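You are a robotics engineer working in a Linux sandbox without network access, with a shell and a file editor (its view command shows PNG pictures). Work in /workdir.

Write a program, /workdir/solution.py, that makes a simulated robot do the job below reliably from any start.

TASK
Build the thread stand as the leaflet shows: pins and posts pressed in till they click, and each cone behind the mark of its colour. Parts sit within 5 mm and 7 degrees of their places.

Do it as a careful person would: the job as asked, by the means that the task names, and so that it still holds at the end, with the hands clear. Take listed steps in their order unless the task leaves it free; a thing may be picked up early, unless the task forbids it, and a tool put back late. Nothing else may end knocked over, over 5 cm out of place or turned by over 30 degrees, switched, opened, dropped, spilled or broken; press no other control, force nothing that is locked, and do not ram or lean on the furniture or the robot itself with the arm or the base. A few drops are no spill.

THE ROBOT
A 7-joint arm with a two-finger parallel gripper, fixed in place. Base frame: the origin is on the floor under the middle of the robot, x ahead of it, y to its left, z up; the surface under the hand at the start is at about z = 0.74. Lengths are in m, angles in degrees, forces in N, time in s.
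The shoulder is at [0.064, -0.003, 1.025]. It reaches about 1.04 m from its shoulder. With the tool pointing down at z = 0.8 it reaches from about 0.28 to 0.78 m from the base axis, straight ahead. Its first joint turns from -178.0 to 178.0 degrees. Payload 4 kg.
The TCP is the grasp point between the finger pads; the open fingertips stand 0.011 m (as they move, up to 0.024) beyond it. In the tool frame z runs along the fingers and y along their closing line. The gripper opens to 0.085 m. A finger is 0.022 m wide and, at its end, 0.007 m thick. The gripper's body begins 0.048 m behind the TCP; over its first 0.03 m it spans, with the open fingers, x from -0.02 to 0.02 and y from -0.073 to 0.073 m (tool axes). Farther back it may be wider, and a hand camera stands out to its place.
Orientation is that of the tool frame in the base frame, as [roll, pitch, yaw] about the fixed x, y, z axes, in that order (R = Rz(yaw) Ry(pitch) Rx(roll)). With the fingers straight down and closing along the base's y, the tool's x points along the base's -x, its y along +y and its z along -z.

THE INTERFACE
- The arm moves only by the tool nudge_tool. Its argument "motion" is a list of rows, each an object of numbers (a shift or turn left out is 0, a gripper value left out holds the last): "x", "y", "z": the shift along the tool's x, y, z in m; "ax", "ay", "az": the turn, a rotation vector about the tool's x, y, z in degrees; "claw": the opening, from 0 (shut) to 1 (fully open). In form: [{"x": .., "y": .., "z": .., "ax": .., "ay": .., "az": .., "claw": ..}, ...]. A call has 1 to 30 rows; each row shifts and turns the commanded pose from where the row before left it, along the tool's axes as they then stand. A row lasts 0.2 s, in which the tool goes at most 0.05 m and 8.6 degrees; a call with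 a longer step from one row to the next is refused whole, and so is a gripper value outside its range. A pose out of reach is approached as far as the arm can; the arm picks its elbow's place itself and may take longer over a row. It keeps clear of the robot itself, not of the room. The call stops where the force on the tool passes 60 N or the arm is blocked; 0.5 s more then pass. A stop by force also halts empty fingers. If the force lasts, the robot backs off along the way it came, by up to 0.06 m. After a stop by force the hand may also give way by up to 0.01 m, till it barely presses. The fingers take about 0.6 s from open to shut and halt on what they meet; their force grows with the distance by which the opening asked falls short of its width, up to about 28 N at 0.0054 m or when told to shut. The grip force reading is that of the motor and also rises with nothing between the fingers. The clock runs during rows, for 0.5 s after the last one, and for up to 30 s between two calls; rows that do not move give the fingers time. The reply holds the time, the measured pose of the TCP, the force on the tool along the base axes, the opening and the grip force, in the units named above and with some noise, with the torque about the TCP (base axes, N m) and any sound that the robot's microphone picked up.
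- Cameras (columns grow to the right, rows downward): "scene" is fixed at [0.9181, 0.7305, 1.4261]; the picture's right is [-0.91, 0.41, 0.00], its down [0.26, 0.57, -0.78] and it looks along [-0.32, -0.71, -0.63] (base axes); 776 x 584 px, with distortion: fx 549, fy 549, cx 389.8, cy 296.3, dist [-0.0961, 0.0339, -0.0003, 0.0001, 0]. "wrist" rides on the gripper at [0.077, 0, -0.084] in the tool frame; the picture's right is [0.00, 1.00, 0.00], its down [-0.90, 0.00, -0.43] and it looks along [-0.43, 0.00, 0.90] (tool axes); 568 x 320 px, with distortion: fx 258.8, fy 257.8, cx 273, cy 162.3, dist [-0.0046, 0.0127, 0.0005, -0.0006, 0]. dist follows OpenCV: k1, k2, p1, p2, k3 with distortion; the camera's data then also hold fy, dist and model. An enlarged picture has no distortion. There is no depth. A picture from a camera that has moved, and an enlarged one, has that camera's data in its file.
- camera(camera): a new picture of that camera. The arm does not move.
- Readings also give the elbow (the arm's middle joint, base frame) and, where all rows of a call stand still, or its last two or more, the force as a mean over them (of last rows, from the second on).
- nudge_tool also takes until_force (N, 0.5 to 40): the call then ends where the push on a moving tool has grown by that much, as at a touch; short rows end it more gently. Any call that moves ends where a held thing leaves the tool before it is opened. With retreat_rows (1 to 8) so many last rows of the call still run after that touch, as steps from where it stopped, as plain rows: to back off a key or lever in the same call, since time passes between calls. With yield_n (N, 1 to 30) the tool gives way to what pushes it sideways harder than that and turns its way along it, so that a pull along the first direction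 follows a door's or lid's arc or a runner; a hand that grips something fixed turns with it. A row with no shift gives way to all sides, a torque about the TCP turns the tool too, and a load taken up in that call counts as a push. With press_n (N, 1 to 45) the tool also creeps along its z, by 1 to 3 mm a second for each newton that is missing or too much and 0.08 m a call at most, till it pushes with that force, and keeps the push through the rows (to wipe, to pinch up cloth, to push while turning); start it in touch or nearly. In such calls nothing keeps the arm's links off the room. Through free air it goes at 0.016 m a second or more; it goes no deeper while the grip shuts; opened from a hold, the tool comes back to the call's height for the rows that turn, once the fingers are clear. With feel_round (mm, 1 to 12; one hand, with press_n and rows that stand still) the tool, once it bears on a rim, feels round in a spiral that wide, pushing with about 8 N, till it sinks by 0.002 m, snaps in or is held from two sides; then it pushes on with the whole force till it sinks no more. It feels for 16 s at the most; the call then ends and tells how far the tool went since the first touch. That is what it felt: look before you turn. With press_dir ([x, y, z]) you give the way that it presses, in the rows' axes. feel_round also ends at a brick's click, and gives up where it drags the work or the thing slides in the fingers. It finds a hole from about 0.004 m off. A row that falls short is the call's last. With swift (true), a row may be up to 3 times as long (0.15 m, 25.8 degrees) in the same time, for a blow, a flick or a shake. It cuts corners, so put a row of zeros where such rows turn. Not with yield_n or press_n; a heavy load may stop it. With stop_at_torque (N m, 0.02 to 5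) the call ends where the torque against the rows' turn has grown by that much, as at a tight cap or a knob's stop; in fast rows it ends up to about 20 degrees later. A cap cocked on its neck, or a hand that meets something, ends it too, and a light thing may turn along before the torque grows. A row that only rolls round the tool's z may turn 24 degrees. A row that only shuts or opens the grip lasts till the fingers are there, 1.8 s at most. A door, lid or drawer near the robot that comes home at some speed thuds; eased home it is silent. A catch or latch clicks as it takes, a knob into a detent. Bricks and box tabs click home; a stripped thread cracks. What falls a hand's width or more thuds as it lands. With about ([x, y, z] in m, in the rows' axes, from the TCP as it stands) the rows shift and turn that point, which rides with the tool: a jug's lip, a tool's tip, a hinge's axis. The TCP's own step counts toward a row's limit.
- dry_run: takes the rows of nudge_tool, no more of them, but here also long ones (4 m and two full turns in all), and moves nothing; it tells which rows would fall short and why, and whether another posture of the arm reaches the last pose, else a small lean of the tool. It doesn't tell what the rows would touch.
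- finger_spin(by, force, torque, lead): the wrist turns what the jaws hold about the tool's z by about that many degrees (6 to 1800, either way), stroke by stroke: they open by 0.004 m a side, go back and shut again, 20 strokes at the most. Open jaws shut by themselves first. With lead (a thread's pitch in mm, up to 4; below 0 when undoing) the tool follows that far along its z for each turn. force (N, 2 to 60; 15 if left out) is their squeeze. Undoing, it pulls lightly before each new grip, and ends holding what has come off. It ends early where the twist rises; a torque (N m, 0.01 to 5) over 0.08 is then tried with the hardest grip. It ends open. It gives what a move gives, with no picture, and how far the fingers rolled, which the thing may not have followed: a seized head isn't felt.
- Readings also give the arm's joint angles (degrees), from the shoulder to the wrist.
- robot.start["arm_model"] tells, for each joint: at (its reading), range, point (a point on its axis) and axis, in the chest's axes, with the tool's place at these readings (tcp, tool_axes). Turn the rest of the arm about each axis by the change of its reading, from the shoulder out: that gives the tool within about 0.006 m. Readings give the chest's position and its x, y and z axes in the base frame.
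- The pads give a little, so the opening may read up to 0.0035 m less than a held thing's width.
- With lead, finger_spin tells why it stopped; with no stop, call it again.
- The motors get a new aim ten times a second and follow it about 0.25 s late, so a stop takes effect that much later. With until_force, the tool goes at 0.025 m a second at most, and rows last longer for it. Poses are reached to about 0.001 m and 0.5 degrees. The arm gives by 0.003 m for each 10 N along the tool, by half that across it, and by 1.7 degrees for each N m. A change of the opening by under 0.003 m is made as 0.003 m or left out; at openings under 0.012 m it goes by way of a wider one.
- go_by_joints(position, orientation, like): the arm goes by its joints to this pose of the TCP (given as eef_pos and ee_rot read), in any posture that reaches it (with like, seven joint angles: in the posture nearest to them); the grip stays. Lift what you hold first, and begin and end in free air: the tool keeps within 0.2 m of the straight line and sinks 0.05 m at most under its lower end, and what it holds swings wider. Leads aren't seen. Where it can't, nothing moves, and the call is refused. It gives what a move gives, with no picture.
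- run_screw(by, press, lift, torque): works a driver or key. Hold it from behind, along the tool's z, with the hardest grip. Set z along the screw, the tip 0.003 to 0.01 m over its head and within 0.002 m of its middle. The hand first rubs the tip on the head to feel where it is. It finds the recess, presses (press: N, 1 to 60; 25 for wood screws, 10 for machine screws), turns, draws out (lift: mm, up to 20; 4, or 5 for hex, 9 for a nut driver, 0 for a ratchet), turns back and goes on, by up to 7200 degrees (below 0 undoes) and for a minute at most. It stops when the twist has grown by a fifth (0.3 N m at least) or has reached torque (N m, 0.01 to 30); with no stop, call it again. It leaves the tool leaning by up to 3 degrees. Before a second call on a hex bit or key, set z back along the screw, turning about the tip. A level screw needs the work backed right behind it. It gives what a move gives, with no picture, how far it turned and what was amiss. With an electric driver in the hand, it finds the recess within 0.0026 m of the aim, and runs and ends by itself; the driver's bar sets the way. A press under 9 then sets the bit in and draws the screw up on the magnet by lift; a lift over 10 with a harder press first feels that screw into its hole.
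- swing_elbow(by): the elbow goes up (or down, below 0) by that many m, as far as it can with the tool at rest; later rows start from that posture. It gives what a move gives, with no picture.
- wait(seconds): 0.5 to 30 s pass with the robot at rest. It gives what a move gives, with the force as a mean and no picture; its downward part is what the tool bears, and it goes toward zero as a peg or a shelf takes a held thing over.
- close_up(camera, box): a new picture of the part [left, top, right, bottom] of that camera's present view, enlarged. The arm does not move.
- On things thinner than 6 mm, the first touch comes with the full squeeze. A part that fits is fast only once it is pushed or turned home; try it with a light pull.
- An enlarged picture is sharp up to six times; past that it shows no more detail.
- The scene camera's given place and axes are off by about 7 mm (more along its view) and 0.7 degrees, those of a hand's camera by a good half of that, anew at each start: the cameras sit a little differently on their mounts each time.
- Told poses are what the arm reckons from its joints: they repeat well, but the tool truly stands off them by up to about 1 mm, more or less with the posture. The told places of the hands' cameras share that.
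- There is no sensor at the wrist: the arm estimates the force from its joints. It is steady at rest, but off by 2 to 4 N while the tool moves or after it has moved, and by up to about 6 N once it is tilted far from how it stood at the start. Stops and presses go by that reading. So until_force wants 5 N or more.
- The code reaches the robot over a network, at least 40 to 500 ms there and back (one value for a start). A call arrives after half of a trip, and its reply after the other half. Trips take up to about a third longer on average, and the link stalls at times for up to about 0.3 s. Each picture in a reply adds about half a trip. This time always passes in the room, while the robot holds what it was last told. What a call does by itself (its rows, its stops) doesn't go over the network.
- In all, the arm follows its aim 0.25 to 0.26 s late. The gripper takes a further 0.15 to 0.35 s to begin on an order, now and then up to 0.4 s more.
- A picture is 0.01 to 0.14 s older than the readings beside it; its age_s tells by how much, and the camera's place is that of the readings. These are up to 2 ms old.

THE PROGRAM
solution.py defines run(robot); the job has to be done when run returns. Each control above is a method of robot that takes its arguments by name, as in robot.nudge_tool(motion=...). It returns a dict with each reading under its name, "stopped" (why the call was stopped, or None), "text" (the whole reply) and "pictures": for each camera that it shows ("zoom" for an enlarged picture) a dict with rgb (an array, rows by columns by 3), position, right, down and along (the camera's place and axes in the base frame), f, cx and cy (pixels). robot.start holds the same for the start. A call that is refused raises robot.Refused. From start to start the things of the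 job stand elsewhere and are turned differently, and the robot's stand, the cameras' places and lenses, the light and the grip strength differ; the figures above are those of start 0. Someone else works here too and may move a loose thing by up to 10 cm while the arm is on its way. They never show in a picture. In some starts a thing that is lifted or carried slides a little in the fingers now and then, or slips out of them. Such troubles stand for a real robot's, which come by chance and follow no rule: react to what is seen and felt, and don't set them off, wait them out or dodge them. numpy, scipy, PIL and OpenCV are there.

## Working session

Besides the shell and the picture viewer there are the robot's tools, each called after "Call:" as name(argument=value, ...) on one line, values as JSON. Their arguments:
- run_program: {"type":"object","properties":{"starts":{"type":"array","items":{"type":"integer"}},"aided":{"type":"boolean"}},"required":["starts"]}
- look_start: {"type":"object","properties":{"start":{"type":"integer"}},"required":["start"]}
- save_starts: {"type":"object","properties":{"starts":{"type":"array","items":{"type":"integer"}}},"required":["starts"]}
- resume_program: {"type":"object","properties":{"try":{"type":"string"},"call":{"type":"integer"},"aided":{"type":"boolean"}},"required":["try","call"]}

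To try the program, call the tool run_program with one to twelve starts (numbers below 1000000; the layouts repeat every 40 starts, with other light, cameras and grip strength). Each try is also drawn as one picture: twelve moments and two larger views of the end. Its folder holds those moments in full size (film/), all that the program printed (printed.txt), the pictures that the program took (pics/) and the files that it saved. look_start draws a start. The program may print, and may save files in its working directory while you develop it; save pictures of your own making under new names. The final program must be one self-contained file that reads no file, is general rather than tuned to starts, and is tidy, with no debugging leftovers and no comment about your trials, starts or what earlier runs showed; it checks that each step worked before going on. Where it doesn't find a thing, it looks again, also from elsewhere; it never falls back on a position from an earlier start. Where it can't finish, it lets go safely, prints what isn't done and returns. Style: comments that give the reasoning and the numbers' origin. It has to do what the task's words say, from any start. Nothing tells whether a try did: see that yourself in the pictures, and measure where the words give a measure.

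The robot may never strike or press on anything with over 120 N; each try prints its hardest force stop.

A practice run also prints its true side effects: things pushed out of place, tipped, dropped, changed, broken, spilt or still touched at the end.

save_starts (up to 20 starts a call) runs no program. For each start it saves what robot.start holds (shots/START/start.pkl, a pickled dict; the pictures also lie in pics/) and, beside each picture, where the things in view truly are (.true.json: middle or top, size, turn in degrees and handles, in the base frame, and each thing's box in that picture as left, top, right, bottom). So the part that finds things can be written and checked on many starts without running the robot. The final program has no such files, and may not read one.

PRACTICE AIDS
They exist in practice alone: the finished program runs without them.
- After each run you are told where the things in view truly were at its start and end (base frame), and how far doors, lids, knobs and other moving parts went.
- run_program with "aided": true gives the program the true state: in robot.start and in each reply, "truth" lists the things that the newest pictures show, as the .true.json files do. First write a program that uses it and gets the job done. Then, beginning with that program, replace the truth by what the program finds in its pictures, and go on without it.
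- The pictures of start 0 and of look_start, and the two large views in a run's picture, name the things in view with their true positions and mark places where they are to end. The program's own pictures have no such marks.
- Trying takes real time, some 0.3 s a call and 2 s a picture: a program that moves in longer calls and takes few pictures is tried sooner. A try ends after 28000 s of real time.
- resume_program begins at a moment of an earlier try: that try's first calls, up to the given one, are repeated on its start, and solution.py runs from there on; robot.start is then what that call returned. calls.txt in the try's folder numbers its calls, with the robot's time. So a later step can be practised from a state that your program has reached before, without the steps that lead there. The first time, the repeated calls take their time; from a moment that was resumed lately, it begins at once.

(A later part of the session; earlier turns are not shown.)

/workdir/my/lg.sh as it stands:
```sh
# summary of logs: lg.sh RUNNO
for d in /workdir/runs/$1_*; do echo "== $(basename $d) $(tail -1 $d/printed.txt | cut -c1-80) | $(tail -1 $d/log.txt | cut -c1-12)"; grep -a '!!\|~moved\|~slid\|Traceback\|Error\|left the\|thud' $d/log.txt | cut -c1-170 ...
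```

Call:
run_program(starts=[16,21,27,33], aided=true)

```text
start 16: the program ran to its end; ended at 385 s after 220 calls; force stops 0; side effects: none; picture: runs/036_start16/film.png
truly, at the start (base frame, m): thread stand base middle [0.75, -0.01, 0.751], turned 90.0 degrees; felted saucer middle [0.75, -0.225, 0.753], turned 90.0 degrees; cone holder middle [0.75, 0.247, 0.768], turned 90.0 degrees; red overlocker cone middle [0.66, 0.327, 0.803], turned 90.0 degrees; felted saucer middle [0.66, -0.225, 0.753], turned 90.0 degrees; cone holder middle [0.66, 0.247, 0.768], turned 90.0 degrees; yellow overlocker cone middle [0.57, 0.327, 0.803], turned 90.0 degrees; felted saucer middle [0.57, -0.225, 0.753], turned 90.0 degrees; cone holder middle [0.57, 0.247, 0.768], turned 90.0 degrees; blue overlocker cone middle [0.75, 0.327, 0.803], turned 90.0 degrees; thread guide middle [0.66, -0.365, 0.761], turned 180.0 degrees; spool pin middle [0.75, 0.187, 0.81], turned 90.0 degrees; spool pin middle [0.66, 0.187, 0.81], turned 90.0 degrees; spool pin middle [0.57, 0.187, 0.81], turned 90.0 degrees; tall post middle [0.69, -0.305, 0.864], turned 90.0 degrees; tall post middle [0.59, -0.305, 0.864], turned 90.0 degrees
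truly, at the end (base frame, m): thread stand base middle [0.685, -0.01, 0.751], turned 90.0 degrees; felted saucer middle [0.682, 0.067, 0.767], turned 105.0 degrees; cone holder middle [0.75, 0.247, 0.768], turned 90.0 degrees; red overlocker cone middle [0.66, 0.327, 0.803], turned 90.0 degrees; felted saucer middle [0.573, -0.008, 0.767], turned 0.0 degrees; cone holder middle [0.66, 0.247, 0.768], turned 90.0 degrees; yellow overlocker cone middle [0.57, 0.327, 0.803], turned 90.0 degrees; felted saucer middle [0.573, -0.225, 0.753], turned 90.0 degrees; cone holder middle [0.57, 0.247, 0.768], turned 90.0 degrees; blue overlocker cone middle [0.75, 0.327, 0.803], turned 90.0 degrees; thread guide middle [0.662, -0.365, 0.761], turned 180.0 degrees; spool pin middle [0.681, -0.01, 0.811], turned 75.0 degrees; spool pin middle [0.681, 0.067, 0.811], turned 75.0 degrees; spool pin middle [0.68, -0.088, 0.811], turned 75.0 degrees; tall post middle [0.695, -0.305, 0.864], turned 89.0 degrees; tall post middle [0.595, -0.304, 0.864], turned 89.0 degrees
Stopped, because the saucer could not be put in place. Not in place: saucer, saucer, holder, holder, holder, red cone, yellow cone, blue cone, post, post, guide.

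start 21: the program ran to its end; ended at 793 s after 528 calls; force stops 0; side effects: none; picture: runs/036_start21/film.png
truly, at the start (base frame, m): thread stand base middle [0.75, -0.01, 0.751], turned 90.0 degrees; felted saucer middle [0.75, -0.225, 0.753], turned 90.0 degrees; cone holder middle [0.75, 0.247, 0.768], turned 90.0 degrees; red overlocker cone middle [0.66, 0.327, 0.803], turned 90.0 degrees; felted saucer middle [0.66, -0.225, 0.753], turned 90.0 degrees; cone holder middle [0.66, 0.247, 0.768], turned 90.0 degrees; yellow overlocker cone middle [0.57, 0.327, 0.803], turned 90.0 degrees; felted saucer middle [0.57, -0.225, 0.753], turned 90.0 degrees; cone holder middle [0.57, 0.247, 0.768], turned 90.0 degrees; blue overlocker cone middle [0.75, 0.327, 0.803], turned 90.0 degrees; thread guide middle [0.66, -0.365, 0.761], turned 180.0 degrees; spool pin middle [0.75, 0.187, 0.81], turned 90.0 degrees; spool pin middle [0.66, 0.187, 0.81], turned 90.0 degrees; spool pin middle [0.57, 0.187, 0.81], turned 90.0 degrees; tall post middle [0.69, -0.305, 0.864], turned 90.0 degrees; tall post middle [0.59, -0.305, 0.864], turned 90.0 degrees
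truly, at the end (base frame, m): thread stand base middle [0.685, -0.01, 0.751], turned 90.0 degrees; felted saucer middle [0.682, 0.068, 0.767], turned 105.0 degrees; red overlocker cone middle [0.68, -0.089, 0.828], turned 60.0 degrees; felted saucer middle [0.682, -0.01, 0.767], turned 104.0 degrees; cone holder middle [0.682, -0.01, 0.793], turned 23.0 degrees; yellow overlocker cone middle [0.682, -0.011, 0.828], turned 46.0 degrees; felted saucer middle [0.681, -0.088, 0.767], turned 140.0 degrees; blue overlocker cone middle [0.682, 0.066, 0.828], turned 40.0 degrees; thread guide middle [0.681, -0.01, 0.968], turned 90.0 degrees; spool pin middle [0.682, -0.01, 0.811], turned 75.0 degrees; spool pin middle [0.682, 0.067, 0.811], turned 75.0 degrees; spool pin middle [0.681, -0.088, 0.811], turned 75.0 degrees; tall post middle [0.681, -0.145, 0.865], turned 120.0 degrees; tall post middle [0.681, 0.125, 0.865], turned 120.0 degrees; thread stand leaflet middle [0.392, 0.008, 0.873], turned 90.0 degrees
The thread stand is built.

start 27: the program ran to its end; ended at 509 s after 315 calls; force stops 0; side effects: none; picture: runs/036_start27/film.png
truly, at the start (base frame, m): thread stand base middle [0.75, -0.01, 0.751], turned 90.0 degrees; felted saucer middle [0.75, -0.225, 0.753], turned 90.0 degrees; cone holder middle [0.75, 0.247, 0.768], turned 90.0 degrees; red overlocker cone middle [0.66, 0.327, 0.803], turned 90.0 degrees; felted saucer middle [0.66, -0.225, 0.753], turned 90.0 degrees; cone holder middle [0.66, 0.247, 0.768], turned 90.0 degrees; yellow overlocker cone middle [0.57, 0.327, 0.803], turned 90.0 degrees; felted saucer middle [0.57, -0.225, 0.753], turned 90.0 degrees; cone holder middle [0.57, 0.247, 0.768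], turned 90.0 degrees; blue overlocker cone middle [0.75, 0.327, 0.803], turned 90.0 degrees; thread guide middle [0.66, -0.365, 0.761], turned 180.0 degrees; spool pin middle [0.75, 0.187, 0.81], turned 90.0 degrees; spool pin middle [0.66, 0.187, 0.81], turned 90.0 degrees; spool pin middle [0.57, 0.187, 0.81], turned 90.0 degrees; tall post middle [0.69, -0.305, 0.864], turned 90.0 degrees; tall post middle [0.59, -0.305, 0.864], turned 90.0 degrees
truly, at the end (base frame, m): thread stand base middle [0.685, -0.01, 0.751], turned 90.0 degrees; felted saucer middle [0.682, 0.068, 0.767], turned 105.0 degrees; cone holder middle [0.681, 0.068, 0.793], turned 60.0 degrees; red overlocker cone middle [0.66, 0.327, 0.803], turned 90.0 degrees; felted saucer middle [0.682, -0.01, 0.767], turned 105.0 degrees; cone holder middle [0.682, -0.01, 0.793], turned 15.0 degrees; yellow overlocker cone middle [0.57, 0.327, 0.803], turned 90.0 degrees; felted saucer middle [0.682, -0.088, 0.767], turned 140.0 degrees; cone holder middle [0.615, 0.3, 0.768], turned 90.0 degrees; blue overlocker cone middle [0.75, 0.327, 0.803], turned 90.0 degrees; thread guide middle [0.66, -0.365, 0.761], turned 180.0 degrees; spool pin middle [0.682, -0.009, 0.811], turned 75.0 degrees; spool pin middle [0.681, 0.068, 0.811], turned 75.0 degrees; spool pin middle [0.683, -0.088, 0.811], turned 75.0 degrees; tall post middle [0.69, -0.305, 0.864], turned 90.0 degrees; tall post middle [0.59, -0.305, 0.864], turned 90.0 degrees
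Stopped, because the holder is not to be had. Not in place: holder, red cone, yellow cone, blue cone, post, post, guide.

start 33: the program ran to its end; ended at 888 s after 518 calls; force stops 0; side effects: none; picture: runs/036_start33/film.png
truly, at the start (base frame, m): thread stand base middle [0.75, -0.01, 0.751], turned 90.0 degrees; felted saucer middle [0.75, -0.225, 0.753], turned 90.0 degrees; cone holder middle [0.75, 0.247, 0.768], turned 90.0 degrees; red overlocker cone middle [0.66, 0.327, 0.803], turned 90.0 degrees; felted saucer middle [0.66, -0.225, 0.753], turned 90.0 degrees; cone holder middle [0.66, 0.247, 0.768], turned 90.0 degrees; yellow overlocker cone middle [0.57, 0.327, 0.803], turned 90.0 degrees; felted saucer middle [0.57, -0.225, 0.753], turned 90.0 degrees; cone holder middle [0.57, 0.247, 0.768], turned 90.0 degrees; blue overlocker cone middle [0.75, 0.327, 0.803], turned 90.0 degrees; thread guide middle [0.66, -0.365, 0.761], turned 180.0 degrees; spool pin middle [0.75, 0.187, 0.81], turned 90.0 degrees; spool pin middle [0.66, 0.187, 0.81], turned 90.0 degrees; spool pin middle [0.57, 0.187, 0.81], turned 90.0 degrees; tall post middle [0.69, -0.305, 0.864], turned 90.0 degrees; tall post middle [0.59, -0.305, 0.864], turned 90.0 degrees
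truly, at the end (base frame, m): thread stand base middle [0.689, -0.024, 0.751], turned 90.0 degrees; felted saucer middle [0.686, 0.055, 0.767], turned 105.0 degrees; red overlocker cone middle [0.684, -0.102, 0.828], turned 60.0 degrees; felted saucer middle [0.685, -0.102, 0.767], turned 155.0 degrees; cone holder middle [0.685, -0.023, 0.793], turned -111.0 degrees; yellow overlocker cone middle [0.685, -0.023, 0.828], turned 50.0 degrees; felted saucer middle [0.686, -0.024, 0.767], turned -94.0 degrees; blue overlocker cone middle [0.685, 0.055, 0.828], turned 40.0 degrees; thread guide middle [0.686, -0.024, 0.968], turned 90.0 degrees; spool pin middle [0.685, -0.023, 0.811], turned 76.0 degrees; spool pin middle [0.685, 0.054, 0.811], turned 75.0 degrees; spool pin middle [0.684, -0.102, 0.811], turned 75.0 degrees; tall post middle [0.685, -0.159, 0.865], turned 120.0 degrees; tall post middle [0.685, 0.111, 0.865], turned 120.0 degrees; thread stand leaflet middle [0.385, -0.01, 0.873], turned 90.0 degrees
The thread stand is built.
```

```bash
cd /workdir/my; ls; ls /workdir | head -80; sh lg.sh 036
```

```text
R9.pkl
a.png
bak
bak2
bak3
bak4
bak5
chk.py
d1.py
d10.py
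d11.py
d12.py
d13.py
d14.py
d15.py
d16.py
d17.py
d18.py
d19.py
d2.py
d20.py
d21.py
d22.py
d23.py
d3.py
d4.py
d5.py
d6.py
d7.py
d8.py
d9.py
dd.py
dev.py
dr.py
dv.py
ed1.py
ed10.py
ed11.py
ed12.py
ed13.py
ed14.py
ed15.py
ed16.py
ed17.py
ed18.py
ed2.py
ed3.py
ed4.py
ed5.py
ed6.py
ed7.py
ed8.py
ed9.py
ev.py
exl.pkl
final.py
final_old.py
last.sh
leaf.png
lg.sh
lg2.sh
lib0.py
lib1.py
m0.png
m12.png
m18.png
m3.npy
m6.png
mk.sh
mont.py
ob.py
p1.py
p2.py
p3.py
p4.py
parts.png
rp.py
smoke.py
sub.py
t1.py
t10.py
t2.py
t3.py
t4.py
t5.py
t6.py
t7.py
t8.py
t9.py
v.png
vis0.py
xp1.py
xp2.py
xp3.py
xp4.py
my
pics
runs
shots
solution.py
start0
== 036_start16 Stopped, because the saucer could not be put in place. Not in place: saucer, sau |   377 c216  
  269 c164    . INJECTED: the held thing left the tool  [0.6426, -0.0992, 0.93] F [0.0, 0.2, 1.8] w 0.0
  269 c164 !! insert it slipped out of the fingers [ 0.6426 -0.0992  0.93  ] [-32.7, 31.6, -32.2, 101.1, 37.9, 25.2, -28.4]
  325 c191    ~moved felted saucer [ 0.582 -0.009  0.767] tilt 90 tcp [0.575  0.0081 0.7725]
  351 c203 !! put_down there is no room to put it down [ 0.5763 -0.0115  0.8013] [-30.7, 55.1, -17.6, 82.5, -23.7, 59.3, 124.5]
  354 c204 !! put_down there is no room to put it down [ 0.5766 -0.011   0.8413] [-30.2, 51.1, -16.7, 81.7, -24.5, 63.6, 122.7]
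  356 c205 !! put_down there is no room to put it down [ 0.5767 -0.0106  0.8817] [-30.3, 47.6, -17.1, 80.2, -24.3, 67.8, 120.0]
  358 c206 !! put_down there is no room to put it down [ 0.5763 -0.0099  0.9221] [-30.4, 44.4, -17.5, 78.1, -24.2, 72.3, 117.3]
  360 c207 !! put_down there is no room to put it down [ 0.576  -0.0092  0.9622] [-30.4, 41.6, -17.9, 75.3, -24.1, 77.1, 114.5]
  362 c208 !! put_down there is no room to put it down [ 0.5759 -0.0081  1.0021] [-30.4, 39.3, -18.3, 71.7, -24.2, 82.1, 111.5]
  364 c209 !! put_down there is no room to put it down [ 0.5754 -0.0073  1.0424] [-30.2, 37.5, -18.6, 67.4, -24.4, 87.3, 108.4]
  366 c210 !! install the saucer could not be put in place [ 0.5748 -0.0056  1.0828] [-29.8, 36.2, -19.0, 62.2, -24.7, 92.7, 105.0]
== 036_start21 The thread stand is built. |   791 c527 i
  230 c168    . INJECTED: the held thing left the tool  [0.6551, -0.2237, 0.9295] F [-0.8, -1.6, -0.2] w 0.0
  230 c168 !! insert it slipped out of the fingers [ 0.6551 -0.2237  0.9295] [-42.2, 36.5, -31.5, 92.2, 33.4, 28.2, -19.9]
  364 c257    . INJECTED: the held thing left the tool  [0.6474, 0.036, 0.9363] F [-1.0, -0.8, -0.6] w 0.0
  364 c257 !! insert it slipped out of the fingers [0.6474 0.036  0.9363] [-24.1, 32.7, -39.9, 101.0, 46.1, 28.5, -36.5]
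  451 c299  h84 held holder q 0.67 [ 3.3  0.6 -5.2] twist 0.0 ~slid err [ 0.6  1.4 -3.6] tilt 97
  465 c304  h85 held holder q 0.76 [-3.1 -0.3 -1.6] twist 0.1 ~slid err [-0.1 -0.5 -0.7] tilt 7
  471 c307    ~moved cone holder [0.577 0.    0.76 ] tilt 0 tcp [0.5757 0.0023 0.7642]
  604 c394    . INJECTED: the held thing left the tool  [0.6801, -0.0101, 0.9798] F [-1.4, -0.3, -2.3] w 0.0
  604 c394 !! insert it slipped out of the fingers [ 0.6801 -0.0101  0.9798] [-5.7, 29.8, -10.9, 85.5, 16.3, 41.2, -22.5]
  736 c493    . INJECTED: the held thing left the tool  [0.6585, -0.3665, 0.9423] F [-1.3, -0.3, -1.7] w 0.0
  736 c493 !! insert it slipped out of the fingers [ 0.6585 -0.3665  0.9423] [-41.0, 51.6, -15.9, 48.3, 5.1, 68.4, 30.9]
== 036_start27 Stopped, because the holder is not to be had. Not in place: holder, red cone, ye |   505 c314 i
  261 c170    . INJECTED: the held thing left the tool  [0.6563, -0.2254, 0.8973] F [-0.4, 0.4, 0.0] w 0.0
  261 c170 !! insert it slipped out of the fingers [ 0.6563 -0.2254  0.8973] [-39.7, 38.6, -27.2, 94.2, 35.0, 23.3, -21.8]
  362 c228    ~moved cone holder [0.615 0.3   0.768] tilt 0 tcp [ 0.6736 -0.0877  0.9229]
  362 c229 !! take it is no longer where it was [0.5678 0.2442 0.8371] [11.6, 36.5, -17.6, 112.1, 69.5, 7.4, -60.6]
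  435 c273    . INJECTED: the held thing left the tool  [0.6573, 0.1962, 0.936] F [-0.7, 0.1, 1.2] w 0.0
  435 c273 !! insert it slipped out of the fingers [0.6573 0.1962 0.936 ] [-18.6, 43.8, -53.8, 90.7, 44.6, 35.7, -12.2]
== 036_start33 The thread stand is built. |   886 c517 i
   85 c41    ~moved thread stand base [ 0.794 -0.023  0.751] tilt 0 tcp [ 0.8863 -0.0239  0.7601]
   88 c42    ~moved thread stand base [ 0.74  -0.024  0.751] tilt 0 tcp [ 0.8458 -0.0242  0.7716]
   91 c43    ~moved thread stand base [ 0.689 -0.024  0.751] tilt 0 tcp [ 0.7939 -0.0242  0.7649]
  290 c177    . INJECTED: the held thing left the tool  [0.6812, -0.023, 0.9274] F [2.0, 0.2, 0.0] w 0.0
  290 c177 !! insert it slipped out of the fingers [ 0.6812 -0.023   0.9274] [-24.3, 35.5, -33.4, 95.4, 41.3, 28.4, -31.5]
  455 c271    . INJECTED: the held thing left the tool  [0.6482, -0.0233, 0.9389] F [1.6, 2.3, -0.8] w 0.0
  455 c271 !! insert it slipped out of the fingers [ 0.6482 -0.0233  0.9389] [-32.6, 34.0, -44.5, 100.6, 50.1, 30.9, -39.3]
  677 c389    . INJECTED: the held thing left the tool  [0.6821, -0.0232, 0.954] F [1.3, 1.6, 0.8] w 0.0
  677 c389 !! insert it slipped out of the fingers [ 0.6821 -0.0232  0.954 ] [6.1, 31.0, 9.9, 88.2, -2.4, 36.2, -6.9]
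  824 c483    . INJECTED: the held thing left the tool  [0.6545, -0.3658, 0.87] F [0.2, 1.2, -0.3] w 0.0
  824 c483 !! insert it slipped out of the fingers [ 0.6545 -0.3658  0.87  ] [-35.5, 53.1, 0.2, 57.1, -10.4, 58.0, 39.9]
```

```bash
cd /workdir/my; cat p4.py
```

```text
# ---------------------------------------------------------------- the job

# How each part is held: the height over its foot and the depth behind the fingertips at which its axis
# crosses the pads, and the hand's tilts, best first. Saucers and holders need 30 degrees, so that their
# pin passes between the gripper's body and the camera; holders are taken by their straight lower end.
GRIPS = {PIN: (0.100, 0.024, (15, 28, 40)),
         POST: (0.202, 0.024, (20, 32, 8)),
         SAUCER: (0.010, 0.010, (30, 40)),
         HOLDER: (0.022, 0.014, (30, 42)),
         GUIDE: (0.004, 0.008, (15, 25)),
         **{cone: (0.068, 0.014, (25, 12, 38)) for cone in CONES.values()}}
# Fallen parts are taken near their middles. Held at 45 degrees, they can be stood up in one quarter turn.
FALLEN_GRIPS = {PIN: (0.068, 0.085, 0.05, 0.1, 0.114), POST: (0.12, 0.15, 0.09, 0.18), SAUCER: (0.005,), HOLDER: (0.017,),
                **{cone: (0.068, 0.055, 0.08, 0.044, 0.034) for cone in CONES.values()}}
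OTHER_TILTS = (-45, -37, -53, 45, 55, 15, 0, -90, 90, -70, 70, -110, 110, -135, 135)
MOST_LEAN = 56                  # beyond this the gripper's body meets the table
LEAST_BITE = 0.003              # of a part's flank between the pads; with less it squirts out
REGRASP = 0.1                   # the cost of a grasp for each time that the part has to be put down again
# The height of each part's foot on the stand, and the height at which it first meets its hole or rod.
PIN_TOP, POST_TOP = ROD_FOOT + PIN.height, ROD_FOOT + POST.height
SEATS = {PIN: (ROD_FOOT, DECK), POST: (ROD_FOOT, DECK), SAUCER: (DECK, PIN_TOP),
         HOLDER: (DECK + SAUCER.height, PIN_TOP), GUIDE: (ROD_FOOT + 0.215, POST_TOP),
         **{cone: (DECK + SAUCER.height, PIN_TOP) for cone in CONES.values()}}
GUIDE_REST = BOARD + 0.008      # the guide comes on two blocks

HOVER = 0.06                    # over a grasp: the fingertips are then clear of the part's top
STATIONS = [(0.55, 0.0), (0.55, 0.28), (0.55, -0.28)]       # their views cover what the arm can reach
FARTHER_STATIONS = [(0.63, 0.18), (0.63, -0.18), (0.48, 0.42), (0.48, -0.42)]
SURVEY_HEIGHT = 1.14
EXAMINE_HEIGHT = 1.06           # the fingertips are then over the posts and the leaflet
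SURVEY_BOX = (95, 0, 473, 213)  # the part of the view that the open fingers leave free
WORK_X = 0.69                   # with the base here, the arm reaches over the posts with its wrist upright
ENTERED = 0.004                 # deeper than a rim lets a part go; a rod meets its catch at 6.5 mm
SLID = 0.003                    # more than the error of a look at a part that has stayed where it was gripped
# Where to feel for the way in: twice in the middle, then around it. The chamfers catch from 1.8 mm off.
PECKS = [turn(a * UP) @ X * r * MM for r, apart in ((0, 180), (2, 90), (4, 45), (6.5, 30)) for a in range(0, 360, apart)]


def opening(shape, lying=False):
    """Wide enough for errors and, round a standing rod, for the camera to see it between the fingers."""
    return max(WIDTHS[shape] + 0.014, 0 if lying else 0.04)


def fingertips(place, axes, shape):
    """The corners of both fingertips, from just open to shut on the shape."""
    ys = WIDTHS[shape] / 2 + np.array([0, 0.007, 0.014])
    return place + np.array(list(itertools.product((-0.011, 0.011), [*ys, *-ys], [fingertip(WIDTHS[shape])]))) @ axes.T


def bite(part, place, axes):
    """How much of the part's flank, along its axis and short of its rounded top, lies between the pads."""
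    flank = part.point(np.outer(np.arange(0, part.shape.height - 0.002, 0.0005), UP))
    if part.shape is GUIDE:
        flank += part.local(place)[1] * part.axes[:, 1]
    x, _, z = ((flank - place) @ axes).T
    return 0.0005 * np.sum((np.abs(x) < 0.011) & (z < fingertip(WIDTHS[part.shape])))


def upright(axis):
    """The least turn that stands this axis up."""
    normal = np.cross(axis, UP)
    return turn(unit(normal) * np.degrees(np.arctan2(length(normal), axis[2])))


class Builder:
    def __init__(self, robot):
        self.arm = Arm(robot)
        self.base = self.leaflet = self.marks = self.to_do = None
        self.loose = []         # what stands about on the table
        self.built = []         # (shape, hole) of what is on the stand
        self.held = None        # the part in the hand, in the tool frame
        self.origin = None      # that part as it stood before
        self.ready = False      # whether it can go on the stand in this grip
        self.views = {}         # for each station, its picture before the building began
        self.failed = []        # tool poses at which a grasp has failed

    # ---- keeping clear

    def seat(self, shape, y):
        """The part as it belongs on the stand; its floor is the top of what is stacked around it."""
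        foot = self.base.point([HOLE_ROW, y, SEATS[shape][0] - TABLE])
        around = [SEATS[s][0] + s.height for s, at in self.built if at == y and s not in (shape, GUIDE)]
        floor = max(around + [DECK]) if shape in RODS else 0
        return Thing(shape, foot, self.base.axes, floor)

    def stand(self):
        return [self.seat(*part) for part in self.built]

    def gaps(self, poses, balls, ignore=None):
        """How near the balls, carried through the poses, come to each thing around and to the table."""
        balls = np.vstack([np.c_[place + balls[:, :3] @ axes.T, balls[:, 3]] for place, axes in poses]
                          + [self.arm.forearm_balls(*pose) for pose in poses])
        places, radii = balls[:, :3], balls[:, 3]
        things = [t for t in self.loose + self.stand() + [self.base, self.leaflet] if t not in (None, ignore)]
        ground = np.where(radii < 0.0075, TABLE, BOARD)     # only fingers and parts go down beside the boards
        return np.array([(t.distance(places) - radii).min() for t in things] + [(places[:, 2] - radii - ground).min()])

    def travel(self, place, axes, width=None):
        """Up, over and down, as low as is clear. Nothing overhangs here, so rising is always safe."""
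        arm = self.arm
        place, start = np.array(place, float), (arm.place, arm.axes)
        balls = np.vstack([hand_balls(arm.width), hand_balls(width or arm.width)])
        if self.held:
            part = self.held.balls()
            balls = np.vstack([balls, part, part - [*(arm.axes[2] * 0.015), 0]])     # it may slide down a little
        half = (yaw_of(axes) - yaw_of(arm.axes)) / 2        # the wrist rolls through the front, never the back
        _, halfway = between((place, turn(half * UP) @ arm.axes), (place, turn(-half * UP) @ axes), [0.5])[0]
        for margin, inwards in itertools.product((0.018, 0.01, 0.003), (0, 0.06, 0.12)):
            for z in np.arange(min(start[0][2], place[2]), 1.25, 0.015):
                up = np.r_[start[0][:2], max(z, start[0][2])], start[1]
                over = np.r_[place[:2], max(z, place[2])], axes
                middle = (up[0] + over[0]) / 2 - inwards * X, halfway
                way = [up, middle, over] if inwards or abs(half) > 60 else [up, over]
                poses = [p for a, b in zip(way, way[1:])
                         for p in between(a, b, np.linspace(0, 1, steps_for(a, b, 0.015, 5) + 1))]
                if min(arm.spare_reach(*pose) for pose in poses) < 0.003:
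                    break
                if self.gaps(poses, balls).min() > margin:
                    for pose in way + [(place, axes)]:
                        if pose is over or steps_for(arm.aim, pose, 0.002, 1) > 1:
                            arm.move(*pose, width=None if pose is up else width)
                    return
        raise Trouble('there is no clear way')

    def best_pose(self, options, widths, rise, ignore=None, wanted=lambda place, axes: True):
        """Of (place, axes, cost), the best one, counting as costs also what it lacks of 12 mm of room from each
        thing on its way down by `rise`, and a tenth of what it lacks of 40 mm of reach. None if none will do."""
        balls = np.vstack([hand_balls(w) for w in widths])
        best = None
        for place, axes, cost in sorted(options, key=lambda option: option[2]):
            spare = self.arm.spare_reach(place + (rise + 0.02) * UP, axes)
            cost += 0.1 * max(0.04 - spare, 0)
            if spare < 0.008 or not self.arm.joints_allow(place, axes) or best and cost >= best[2]:
                continue
            gaps = self.gaps([(place + z * UP, axes) for z in np.linspace(0, rise, int(rise / 0.015) + 2)], balls, ignore)
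            cost += np.maximum(0.012 - gaps[:-1], 0).sum()
            if gaps.min() > 0.001 and not (best and cost >= best[2]) and wanted(place, axes):
                best = place, axes, cost
        return best

    # ---- finding things

    def view_from(self, station):
        if abs(self.arm.joints[2]) > 70 and not self.held:      # the elbow has wandered off to one side
            self.arm.unfold()
        self.travel([*station, SURVEY_HEIGHT], hand(0, 25), None if self.held else OPEN)      # looks straight down
        return self.arm.picture(SURVEY_BOX)

    def hide_parts(self, picture):
        """Marks what the parts on the stand and in the hand hide of the base."""
        return picture.hide_behind(self.stand() + ([self.carried()] if self.held else []))

    def find_base(self):
        for station in STATIONS + FARTHER_STATIONS:
            picture = self.view_from(station)
            if self.base is None:
                self.arm.white = self.arm.white * white_of(picture)
                picture = self.arm.picture(SURVEY_BOX)
            base = find_bar(self.hide_parts(picture), BASE, 'white', TABLE)
            if base is None:
                continue
            turned = Thing(BASE, base.foot, base.axes @ turn(180 * UP))
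            if self.base is None and not read_marks(picture, base) and not read_marks(picture, turned):
                continue
            if not read_marks(picture, base) if self.base is None else base.axes[:, 0] @ self.base.axes[:, 0] < 0:
                base = turned
            self.base, _ = fit(base, [picture], on_level(base, 0.002))
            return picture
        raise Trouble('the base was not found')

    def calibrate(self, first):
        """Looks at the base from near and far and from both sides; the side views pass over the posts."""
        pictures = [first]
        for yaw, tilt, offset in ((0, 25, (-0.05, 0, 0.14)), (0, 10, (-0.08, 0, 0.24)),
                                  (55, 35, (-0.04, -0.04, 0.28)), (-55, 35, (-0.04, 0.04, 0.28))):
            self.travel(self.base.foot + offset, hand(yaw, tilt))
            pictures.append(self.arm.close_up(self.base.point(BASE.sides[:, :3]), 0.01))
        mount = find_mount(pictures, self.base)
        if mount is None:
            raise Trouble('the holes of the base were not seen well enough to calibrate the camera')
        self.arm.mount = mount
        self.base, _ = fit(self.base, pictures, on_level(self.base, 0.003))
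        self.marks = read_marks(pictures[1], self.base) or read_marks(first, self.base)

    def check_base(self):
        """Follows the base if it has shifted a little; tells whether it is still about there."""
        base, share = fit(self.base, [self.hide_parts(self.arm.picture())], on_level(self.base, 0.002))
        if share > 0.55:
            self.base = base
        return share > 0.55

    def measure_rod(self, shape, foot, picture):
        """A rod in the socket or hole at `foot`, in which it can lean by 5 degrees."""
        rod = Thing(shape, foot, floor=foot[2] + SOCKET.height)
        pivot = foot + 0.011 * UP
        return fit(rod, [picture], [rod.swing(X, 2, pivot), rod.swing(Y, 2, pivot)] + on_level(rod, 0.0003))

    def survey(self, station):
        """Renews what is known about the things that stand in view of the station; gives its picture."""
        picture = self.view_from(station)
        self.loose = [t for t in self.loose if t.shape in RODS + (SOCKET,) or t.lean > 3
                      or not picture.shows(np.vstack([t.point(t.shape.spine), t.top]), 25).all()]
        guide = None if self.count(GUIDE) else find_bar(picture, GUIDE, 'teal', GUIDE_REST)
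        self.loose += [guide] if guide else []
        for shape in LOOKS:
            others = [t for t in self.loose if t.shape not in RODS] + self.stand() + [self.base]
            found = [t for t in find_standing(picture, shape, others) if self.leaflet.distance(t.top) > 0]   # not a drawing
            if shape is not SOCKET:
                self.loose += found
            else:
                empty = [s for s in self.loose if s.shape is SOCKET and picture.shows(s.top)
                         and not any(r.shape in RODS and length(r.foot - s.foot) < 0.01 for r in self.loose)]
                for socket in found + empty:
                    if self.count(PIN) < len(PIN_HOLES) or self.count(POST) < len(POST_HOLES):
                        self.examine_socket(socket)
        return picture

    def examine_socket(self, socket):
        """Makes sure that this is a socket, and sees what stands in it."""
        picture = self.arm.close_up([socket.foot, socket.foot + PIN.height * UP], 0.025)
        self.loose = [t for t in self.loose if t is not socket]
        socket, share = fit(socket, [picture], on_level(socket, 0.004))
        if share > 0.4:
            rod, seen = max((self.measure_rod(shape, socket.foot, picture) for shape in RODS), key=lambda r: r[1])
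            self.loose += [socket, rod] if seen > 0.55 else [socket] if share > 0.5 else []

    def count(self, shape):
        return sum(t.shape is shape for t in self.loose) + sum(s is shape for s, _ in self.built)

    def look_down(self, spot, offset=(-0.04, 0)):
        """Takes the camera over a spot, or to one side of it."""
        # Nearer to the robot the wrist would pass over the shoulder, so the hand leans less instead.
        place = np.array([max(spot[0] + offset[0], 0.56), spot[1] + offset[1], EXAMINE_HEIGHT])
        axes = hand(0, np.clip(25 + np.degrees((spot[0] - place[0] - 0.04) / 0.4), 5, 25))
        while self.arm.spare_reach(place, axes) < 0.03:
            place[:2] *= 0.98
        self.travel(place, axes, OPEN)

    def examine(self, guesses):
        """Looks at a spot from above and from both sides; gives the pose that fits best there, and its share."""
        spot, pictures = guesses[0].middle, []
        for offset in ((-0.04, 0), (-0.15, 0.17), (-0.15, -0.17)):
            self.look_down(spot, offset)
            picture = self.arm.close_up(np.vstack([g.balls()[:, :3] for g in guesses]), 0.025)
            pictures.append(picture.hide_behind(self.loose + self.stand()))
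            if len(pictures) == 1:
                guesses = sorted(((measure_fallen(g, pictures)[1], k, g) for k, g in enumerate(guesses)), reverse=True)
                guesses = [g for share, _, g in guesses[:4] if share > 0.4]
                if not guesses:
                    return None, 0
< truncated lines 253-463 >
...- part.middle * [1, 1, 0]
            # What lies is taken again from the other side, so the hand then turns least if it lies crosswise.
            options.append((place + 0.003 * UP, axes, 0.02 * abs(y) + 0.00002 * abs(abs(yaw) - 90 * (not standing))))
        best = self.best_pose(options, (opening(held.shape, not standing), WIDTHS[held.shape]), HOVER, wanted=handy)
        if best is None:
            raise Trouble('there is no room to put it down')
        place, axes, _ = best
        self.travel(place + 0.04 * UP, axes)
        self.measure_held()
        if standing:
            place, axes = self.pose_for(place + axes @ self.held.foot, axes)
        arm.move(place - 0.02 * UP, axes, step=0.007, touch=5)
        part = rested(self.carried())
        self.let_go()
        self.loose.append(part)
        arm.unfold()
        return part

    def fetch(self, shape):
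        """Gets a part of this shape into a grip in which it can go on the stand."""
        for _ in range(5):
            if self.held and self.ready:
                return
            self.take(self.put_down() if self.held else self.choose(shape))
        raise Trouble('it could not be turned the right way up')

    def carried(self):
        arm = self.arm
        return Thing(self.held.shape, arm.place + arm.axes @ self.held.foot, arm.axes @ self.held.axes)

    def measure_held(self):
        """Sees how the part sits in the fingers now; gives by how much its height has changed."""
        arm, part = self.arm, self.carried()
        seen, share = measure_in_hand(part, arm.close_up(part.balls()[:, :3], 0.012), arm.place, arm.axes[:, 1])
        if share > 0.45:
            self.held = Thing(part.shape, arm.axes.T @ (seen.foot - arm.place), arm.axes.T @ seen.axes)
        return abs(self.carried().foot[2] - part.foot[2])

    # ---- putting it on the stand

    def pose_for(self, foot, axes, heading=None):
        """The tool pose nearest to `axes` that has the held part upright on `foot`, and its y along `heading`."""
        axes = upright(axes @ self.held.axes[:, 2]) @ axes
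        if heading is not None:
            axes = turn(((bearing(heading) - bearing(axes @ self.held.axes[:, 1]) + 90) % 180 - 90) * UP) @ axes
        return foot - axes @ self.held.foot, axes

    def plan_release(self, y):
        """The tool's axes in which the hand has most room to lower the part on its seat and to open."""
        shape = self.held.shape
        foot, axes = self.seat(shape, y).foot, self.arm.axes
        heading = self.base.axes[:, 1] if shape is GUIDE else None
        level = upright(axes @ self.held.axes[:, 2]) @ axes
        level = turn(-bearing(level[:, 0]) * UP) @ level
        yaws = (-90, 90) if shape is GUIDE else range(-130, 131, 10)
        options = [(*self.pose_for(foot, turn(yaw * UP) @ level, heading), 0.00006 * abs(yaw) + 1e-6 * yaw)
                   for yaw in yaws]
        rise = SEATS[shape][1] - SEATS[shape][0] + 0.02
        best = self.best_pose(options, (opening(shape), WIDTHS[shape]), rise)
        if best is None:
            raise Trouble('the hand has no room at its place')
        return best[1]

    def sight(self, y, axes, aside):
        """Holds the part beside and over what it goes in or on, and measures the middle of that."""
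        arm, shape = self.arm, self.held.shape
        for again in (False, True):
            middle = self.base.point([HOLE_ROW, y, SEATS[shape][1] - TABLE])
            self.travel(*self.pose_for(middle + aside + 0.035 * UP, axes))
            base_seen = shape is not GUIDE and self.check_base()        # the guide hides the base
            if shape in RODS:
                nominal = self.base.point([HOLE_ROW, y, BASE.height])
                seen = find_hole(arm.close_up(nominal, 0.014), self.base, y)
            else:
                # A cone is wide inside, so it is the holder that centres it. Rods lean even when clicked in.
                target = self.seat({SAUCER: PIN, HOLDER: PIN, GUIDE: POST}.get(shape, HOLDER), y)
                leans = [target.swing(X, 0.8), target.swing(Y, 0.8)] if target.shape in RODS else []
                nominal = target.top
                target, share = fit(target, [arm.close_up(nominal, 0.014)], leans + on_level(target, 0.0007))
                seen = target.top if share > 0.5 else None
            if seen is not None or base_seen or again:
                return np.r_[(nominal if seen is None else seen)[:2], middle[2]]
            self.find_base()

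    def line_up(self, y):
        """Measures the held part and its seat; gives the place where they will meet, the tool's axes and a heading."""
        shape, axes = self.held.shape, self.plan_release(y)
        outward, heading = unit(axes[:, 0] * [1, 1, 0]), None
        if shape is GUIDE:
            aside = -0.04 * outward - 0.035 * unit(self.base.foot * [1, 1, 0])
            ends = [self.sight(at, axes, aside) for at in POST_HOLES]
            middle, heading = np.mean(ends, 0), ends[0] - ends[1]
        else:
            middle = self.sight(y, axes, -(shape.r.max() + 0.014) * outward)
        slid = self.measure_held() > SLID
        if shape in RODS and (slid or self.origin.lying):
            self.gauge(y)
        return middle, axes, heading

    def insert(self, y):
        """Lowers the held part on its seat by touch; if it lands on a rim, it feels round for the way in."""
        arm, shape = self.arm, self.held.shape
        middle, axes, heading = self.line_up(y)
        arm.move(*self.pose_for(middle + 0.03 * UP, axes, heading))
        for peck in PECKS:
            meeting, axes = self.pose_for(middle + peck, axes, heading)
            arm.settle(meeting + 0.006 * UP, axes)
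            if self.press_in(y) if shape in RODS else self.thread_on(y, middle):
                return
        raise Trouble('it does not find its way in')

    def thread_on(self, y, middle):
        """Lowers the part down the rod whose top is at `middle`; tells whether it went on, else lifts it clear."""
        arm, shape = self.arm, self.held.shape
        way = (self.seat(shape, y).foot - middle) * (1 if shape in (SAUCER, HOLDER) else UP)    # along a leaning pin
        goal, enough = arm.aim[0] + way - 0.014 * UP, -way[2] - 0.007

        def sunk():
            return middle[2] - self.carried().foot[2]

        for _ in range(2):      # the force estimate drifts, so a stop on the way down gets a second go
            arm.move(goal, step=0.007, touch=6)
            if sunk() < enough:
                self.measure_held()         # it may have slid since the last look
            if sunk() >= enough:
                return True
            if sunk() < ENTERED:
                arm.move(arm.place + (max(sunk(), 0) + 0.006) * UP, step=0.007, loaded=True)
                return False
        raise Trouble('it sticks on the way down')

    def press_in(self, y):
        """Lowers the rod till it touches and presses it home; tells whether it went in, else lifts it clear."""
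        arm = self.arm
        arm.move(arm.aim[0] - 0.03 * UP, step=0.007, touch=6)
        sunk = DECK - self.carried().foot[2]
        if not arm.clicked and sunk < ENTERED:      # pressed on the deck, it would tip in the grip
            arm.move(arm.place + 0.016 * UP, step=0.007, loaded=True)
            if self.measure_held() > SLID or abs(sunk) > 0.002:
                self.gauge(y)
            return False
        start = arm.place
        # Steps of about 3 N. Past the hole's bottom, the hand only slides down the rod.
        while (arm.force[2] < (5 if arm.clicked else 45)
               and self.carried().foot[2] > ROD_FOOT - 0.004 and arm.aim[0][2] > start[2] - 0.05):
            drift = (arm.place - start) * [1, 1, 0]         # the arm gives sideways under the load
            arm.move(arm.aim[0] - 0.8 * drift - 0.0025 * UP, step=0.005, loaded=True)
        arm.move([*start[:2], arm.place[2] - 0.001], step=0.01, loaded=True)
        if not arm.clicked:
            self.gauge(y)
            if self.origin.lying:       # only its foot catches, and it may have been picked up the wrong way round
                self.held = self.held.flipped
            raise Trouble('it does not click')
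        return True

    def gauge(self, y):
        """Touches the deck beside the hole with the rod, to feel what a look shows worst: seen along the rod,
        how far off its foot is, and seen from the side, how far it has slid."""
        arm = self.arm
        place, axes = self.pose_for(self.base.point([HOLE_ROW - 0.018, y, BASE.height]), arm.axes)
        arm.move([*arm.place[:2], max(arm.place[2], place[2] + 0.025)], step=0.01, loaded=True)
        arm.move(place + 0.025 * UP, axes, step=0.01)
        for _ in range(2):      # the force estimate drifts, so the first stop may be a false one
            if not arm.move(place - 0.02 * UP, step=0.007, touch=5):
                raise Trouble('its foot does not meet the deck')
        drop = arm.place[2] - DECK
        arm.move(arm.place + 0.03 * UP, step=0.01, loaded=True)
        self.measure_held()
        eye = arm.lens_on_tool[0]
        way = unit(self.held.foot - eye) if end_on(self.held, eye) else self.held.axes[:, 2]
        self.held.foot = self.held.foot - way * (drop + arm.axes[2] @ self.held.foot) / (arm.axes[2] @ way)

    def let_go(self):
        """Comes to rest, opens and rises straight up till the fingers are clear of the part and of its pin."""
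        arm, part = self.arm, self.carried()
        arm.move(arm.aim[0], loaded=True)
        self.held = None
        arm.grip(opening(part.shape, part.lying))
        arm.move([*arm.place[:2], max(part.top[2], SEATS[part.shape][1]) + 0.04], step=0.02, loaded=True)

    def is_seated(self, shape, y):
        """Looks whether the part is on its seat, to within 6 mm."""
        part = self.seat(shape, y)
        above = np.r_[part.foot[:2], max(part.top[2], SEATS[shape][1]) + (0.09 if shape is GUIDE else 0.05)]
        self.travel(above - 0.01 * X, hand(0, 25), opening(shape))
        picture = self.arm.close_up(part.balls()[:, :3], 0.01)
        if shape in RODS and is_black(picture, np.r_[part.foot[:2], DECK]):     # the hole is empty
            return False
        sway = [part.swing(X, 1.2), part.swing(Y, 1.2)] if shape in RODS else on_level(part, 0.001)
        freedoms = [part.shift(UP, 0.004)] + sway + (on_level(part, 0.0004) if shape in RODS else [])
        seen, share = fit(part, [picture], freedoms, swept=3)
        return share > 0.5 and length(seen.foot - part.foot) < 0.006 and seen.lean < 7

    def take_stock(self, shape, y):
        """After a mishap: tells whether the part has ended on its seat."""
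        arm = self.arm
        if length((arm.place - self.seat(shape, y).foot)[:2]) < 0.06 and self.is_seated(shape, y):
            if shape not in RODS or arm.clicked:
                return True
            self.loose.append(self.seat(shape, y))      # not clicked in, so it is taken up again
        return False

    def install(self, shape, y):
        """Puts one part on the stand, starting afresh from whatever a mishap has left; tells whether it is on."""
        arm = self.arm
        arm.clicked = False
        for attempt in range(8):
            try:
                if attempt and self.held is None and self.take_stock(shape, y):
                    return True
                self.fetch(shape)
                self.insert(y)
                self.let_go()
                if self.is_seated(shape, y):
                    return True
                raise Trouble('it is not on its seat')
            except Trouble as trouble:
                print(f'{shape.name}: {trouble}')
                if isinstance(trouble, Missing):
                    return False
                self.back_off(shape)
                if self.held and self.origin.lying:     # the fingertips hold it poorly, so it is taken afresh
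                    self.ready = False
                if isinstance(trouble, Stuck):
                    arm.unfold()
        raise Trouble(f'the {shape.name} could not be put in place')

    def back_off(self, shape):
        """Rises out of whatever the hand was at; empty fingers open first."""
        arm = self.arm
        try:
            if not arm.holding:
                self.held = None
                arm.grip(max(opening(shape), arm.width))
            if arm.spare_reach(arm.place + 0.04 * UP, arm.axes) > 0.015:
                arm.move(arm.place + 0.04 * UP, step=0.02, loaded=True)
        except Trouble:
            self.held = None

    def give_up(self):
        """Puts a held part back where it came from and takes the hand clear."""
        arm = self.arm
        if self.held:
            axes = self.origin.axes @ self.held.axes.T
            place = self.origin.foot - axes @ self.held.foot
            self.travel(place + 0.05 * UP, axes)
            arm.settle(place + 0.03 * UP, axes)
            arm.move(place - 0.003 * UP, step=0.007, touch=6)
            self.let_go()
        arm.move([*arm.place[:2], SURVEY_HEIGHT], loaded=True)

    def steps(self):
        """The leaflet's steps in their order. The far post goes first, so that none is carried over another."""
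        return ([(shape, y) for shape in (PIN, SAUCER, HOLDER) for y in PIN_HOLES]
                + [(CONES[self.marks[y]], y) for y in PIN_HOLES[::-1]]
                + [(POST, y) for y in POST_HOLES] + [(GUIDE, 0.0)])

    def build(self):
        self.arm.unfold()
        first = self.find_base()
        self.leaflet = find_leaflet(self.arm.picture(), self.base)
        self.calibrate(first)
        for station in STATIONS[::-1][:2]:
            self.survey(station)
        self.draw_base_near()
        self.views = {station: self.view_from(station) for station in (STATIONS[2], *STATIONS[:2])}
        self.to_do = self.steps()
        while self.to_do:
            # The cones may go on in any order, so one that is hemmed in waits till the others are out of the way.
            cones = [step for step in self.to_do if step[0] in CONES.values()]
            done = next((step for step in (cones if self.to_do[0] in cones else self.to_do[:1])
                         if self.install(*step)), None)
            if done is None:
                raise Trouble(f'the {self.to_do[0][0].name} is not to be had')
            self.to_do.remove(done)
            self.built.append(done)
        self.travel([*STATIONS[0], SURVEY_HEIGHT], hand(0, 25))


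def run(robot):
    builder = Builder(robot)
    try:
        builder.build()
        print('The thread stand is built.')
    except Trouble as trouble:
        left = 'everything' if builder.to_do is None else ', '.join(shape.name for shape, _ in builder.to_do)
        print(f'Stopped, because {trouble}. Not in place: {left or "nothing"}.')
        try:
            builder.give_up()
        except Trouble as trouble:
            print(f'The hand stays where it is, because {trouble}.')
```

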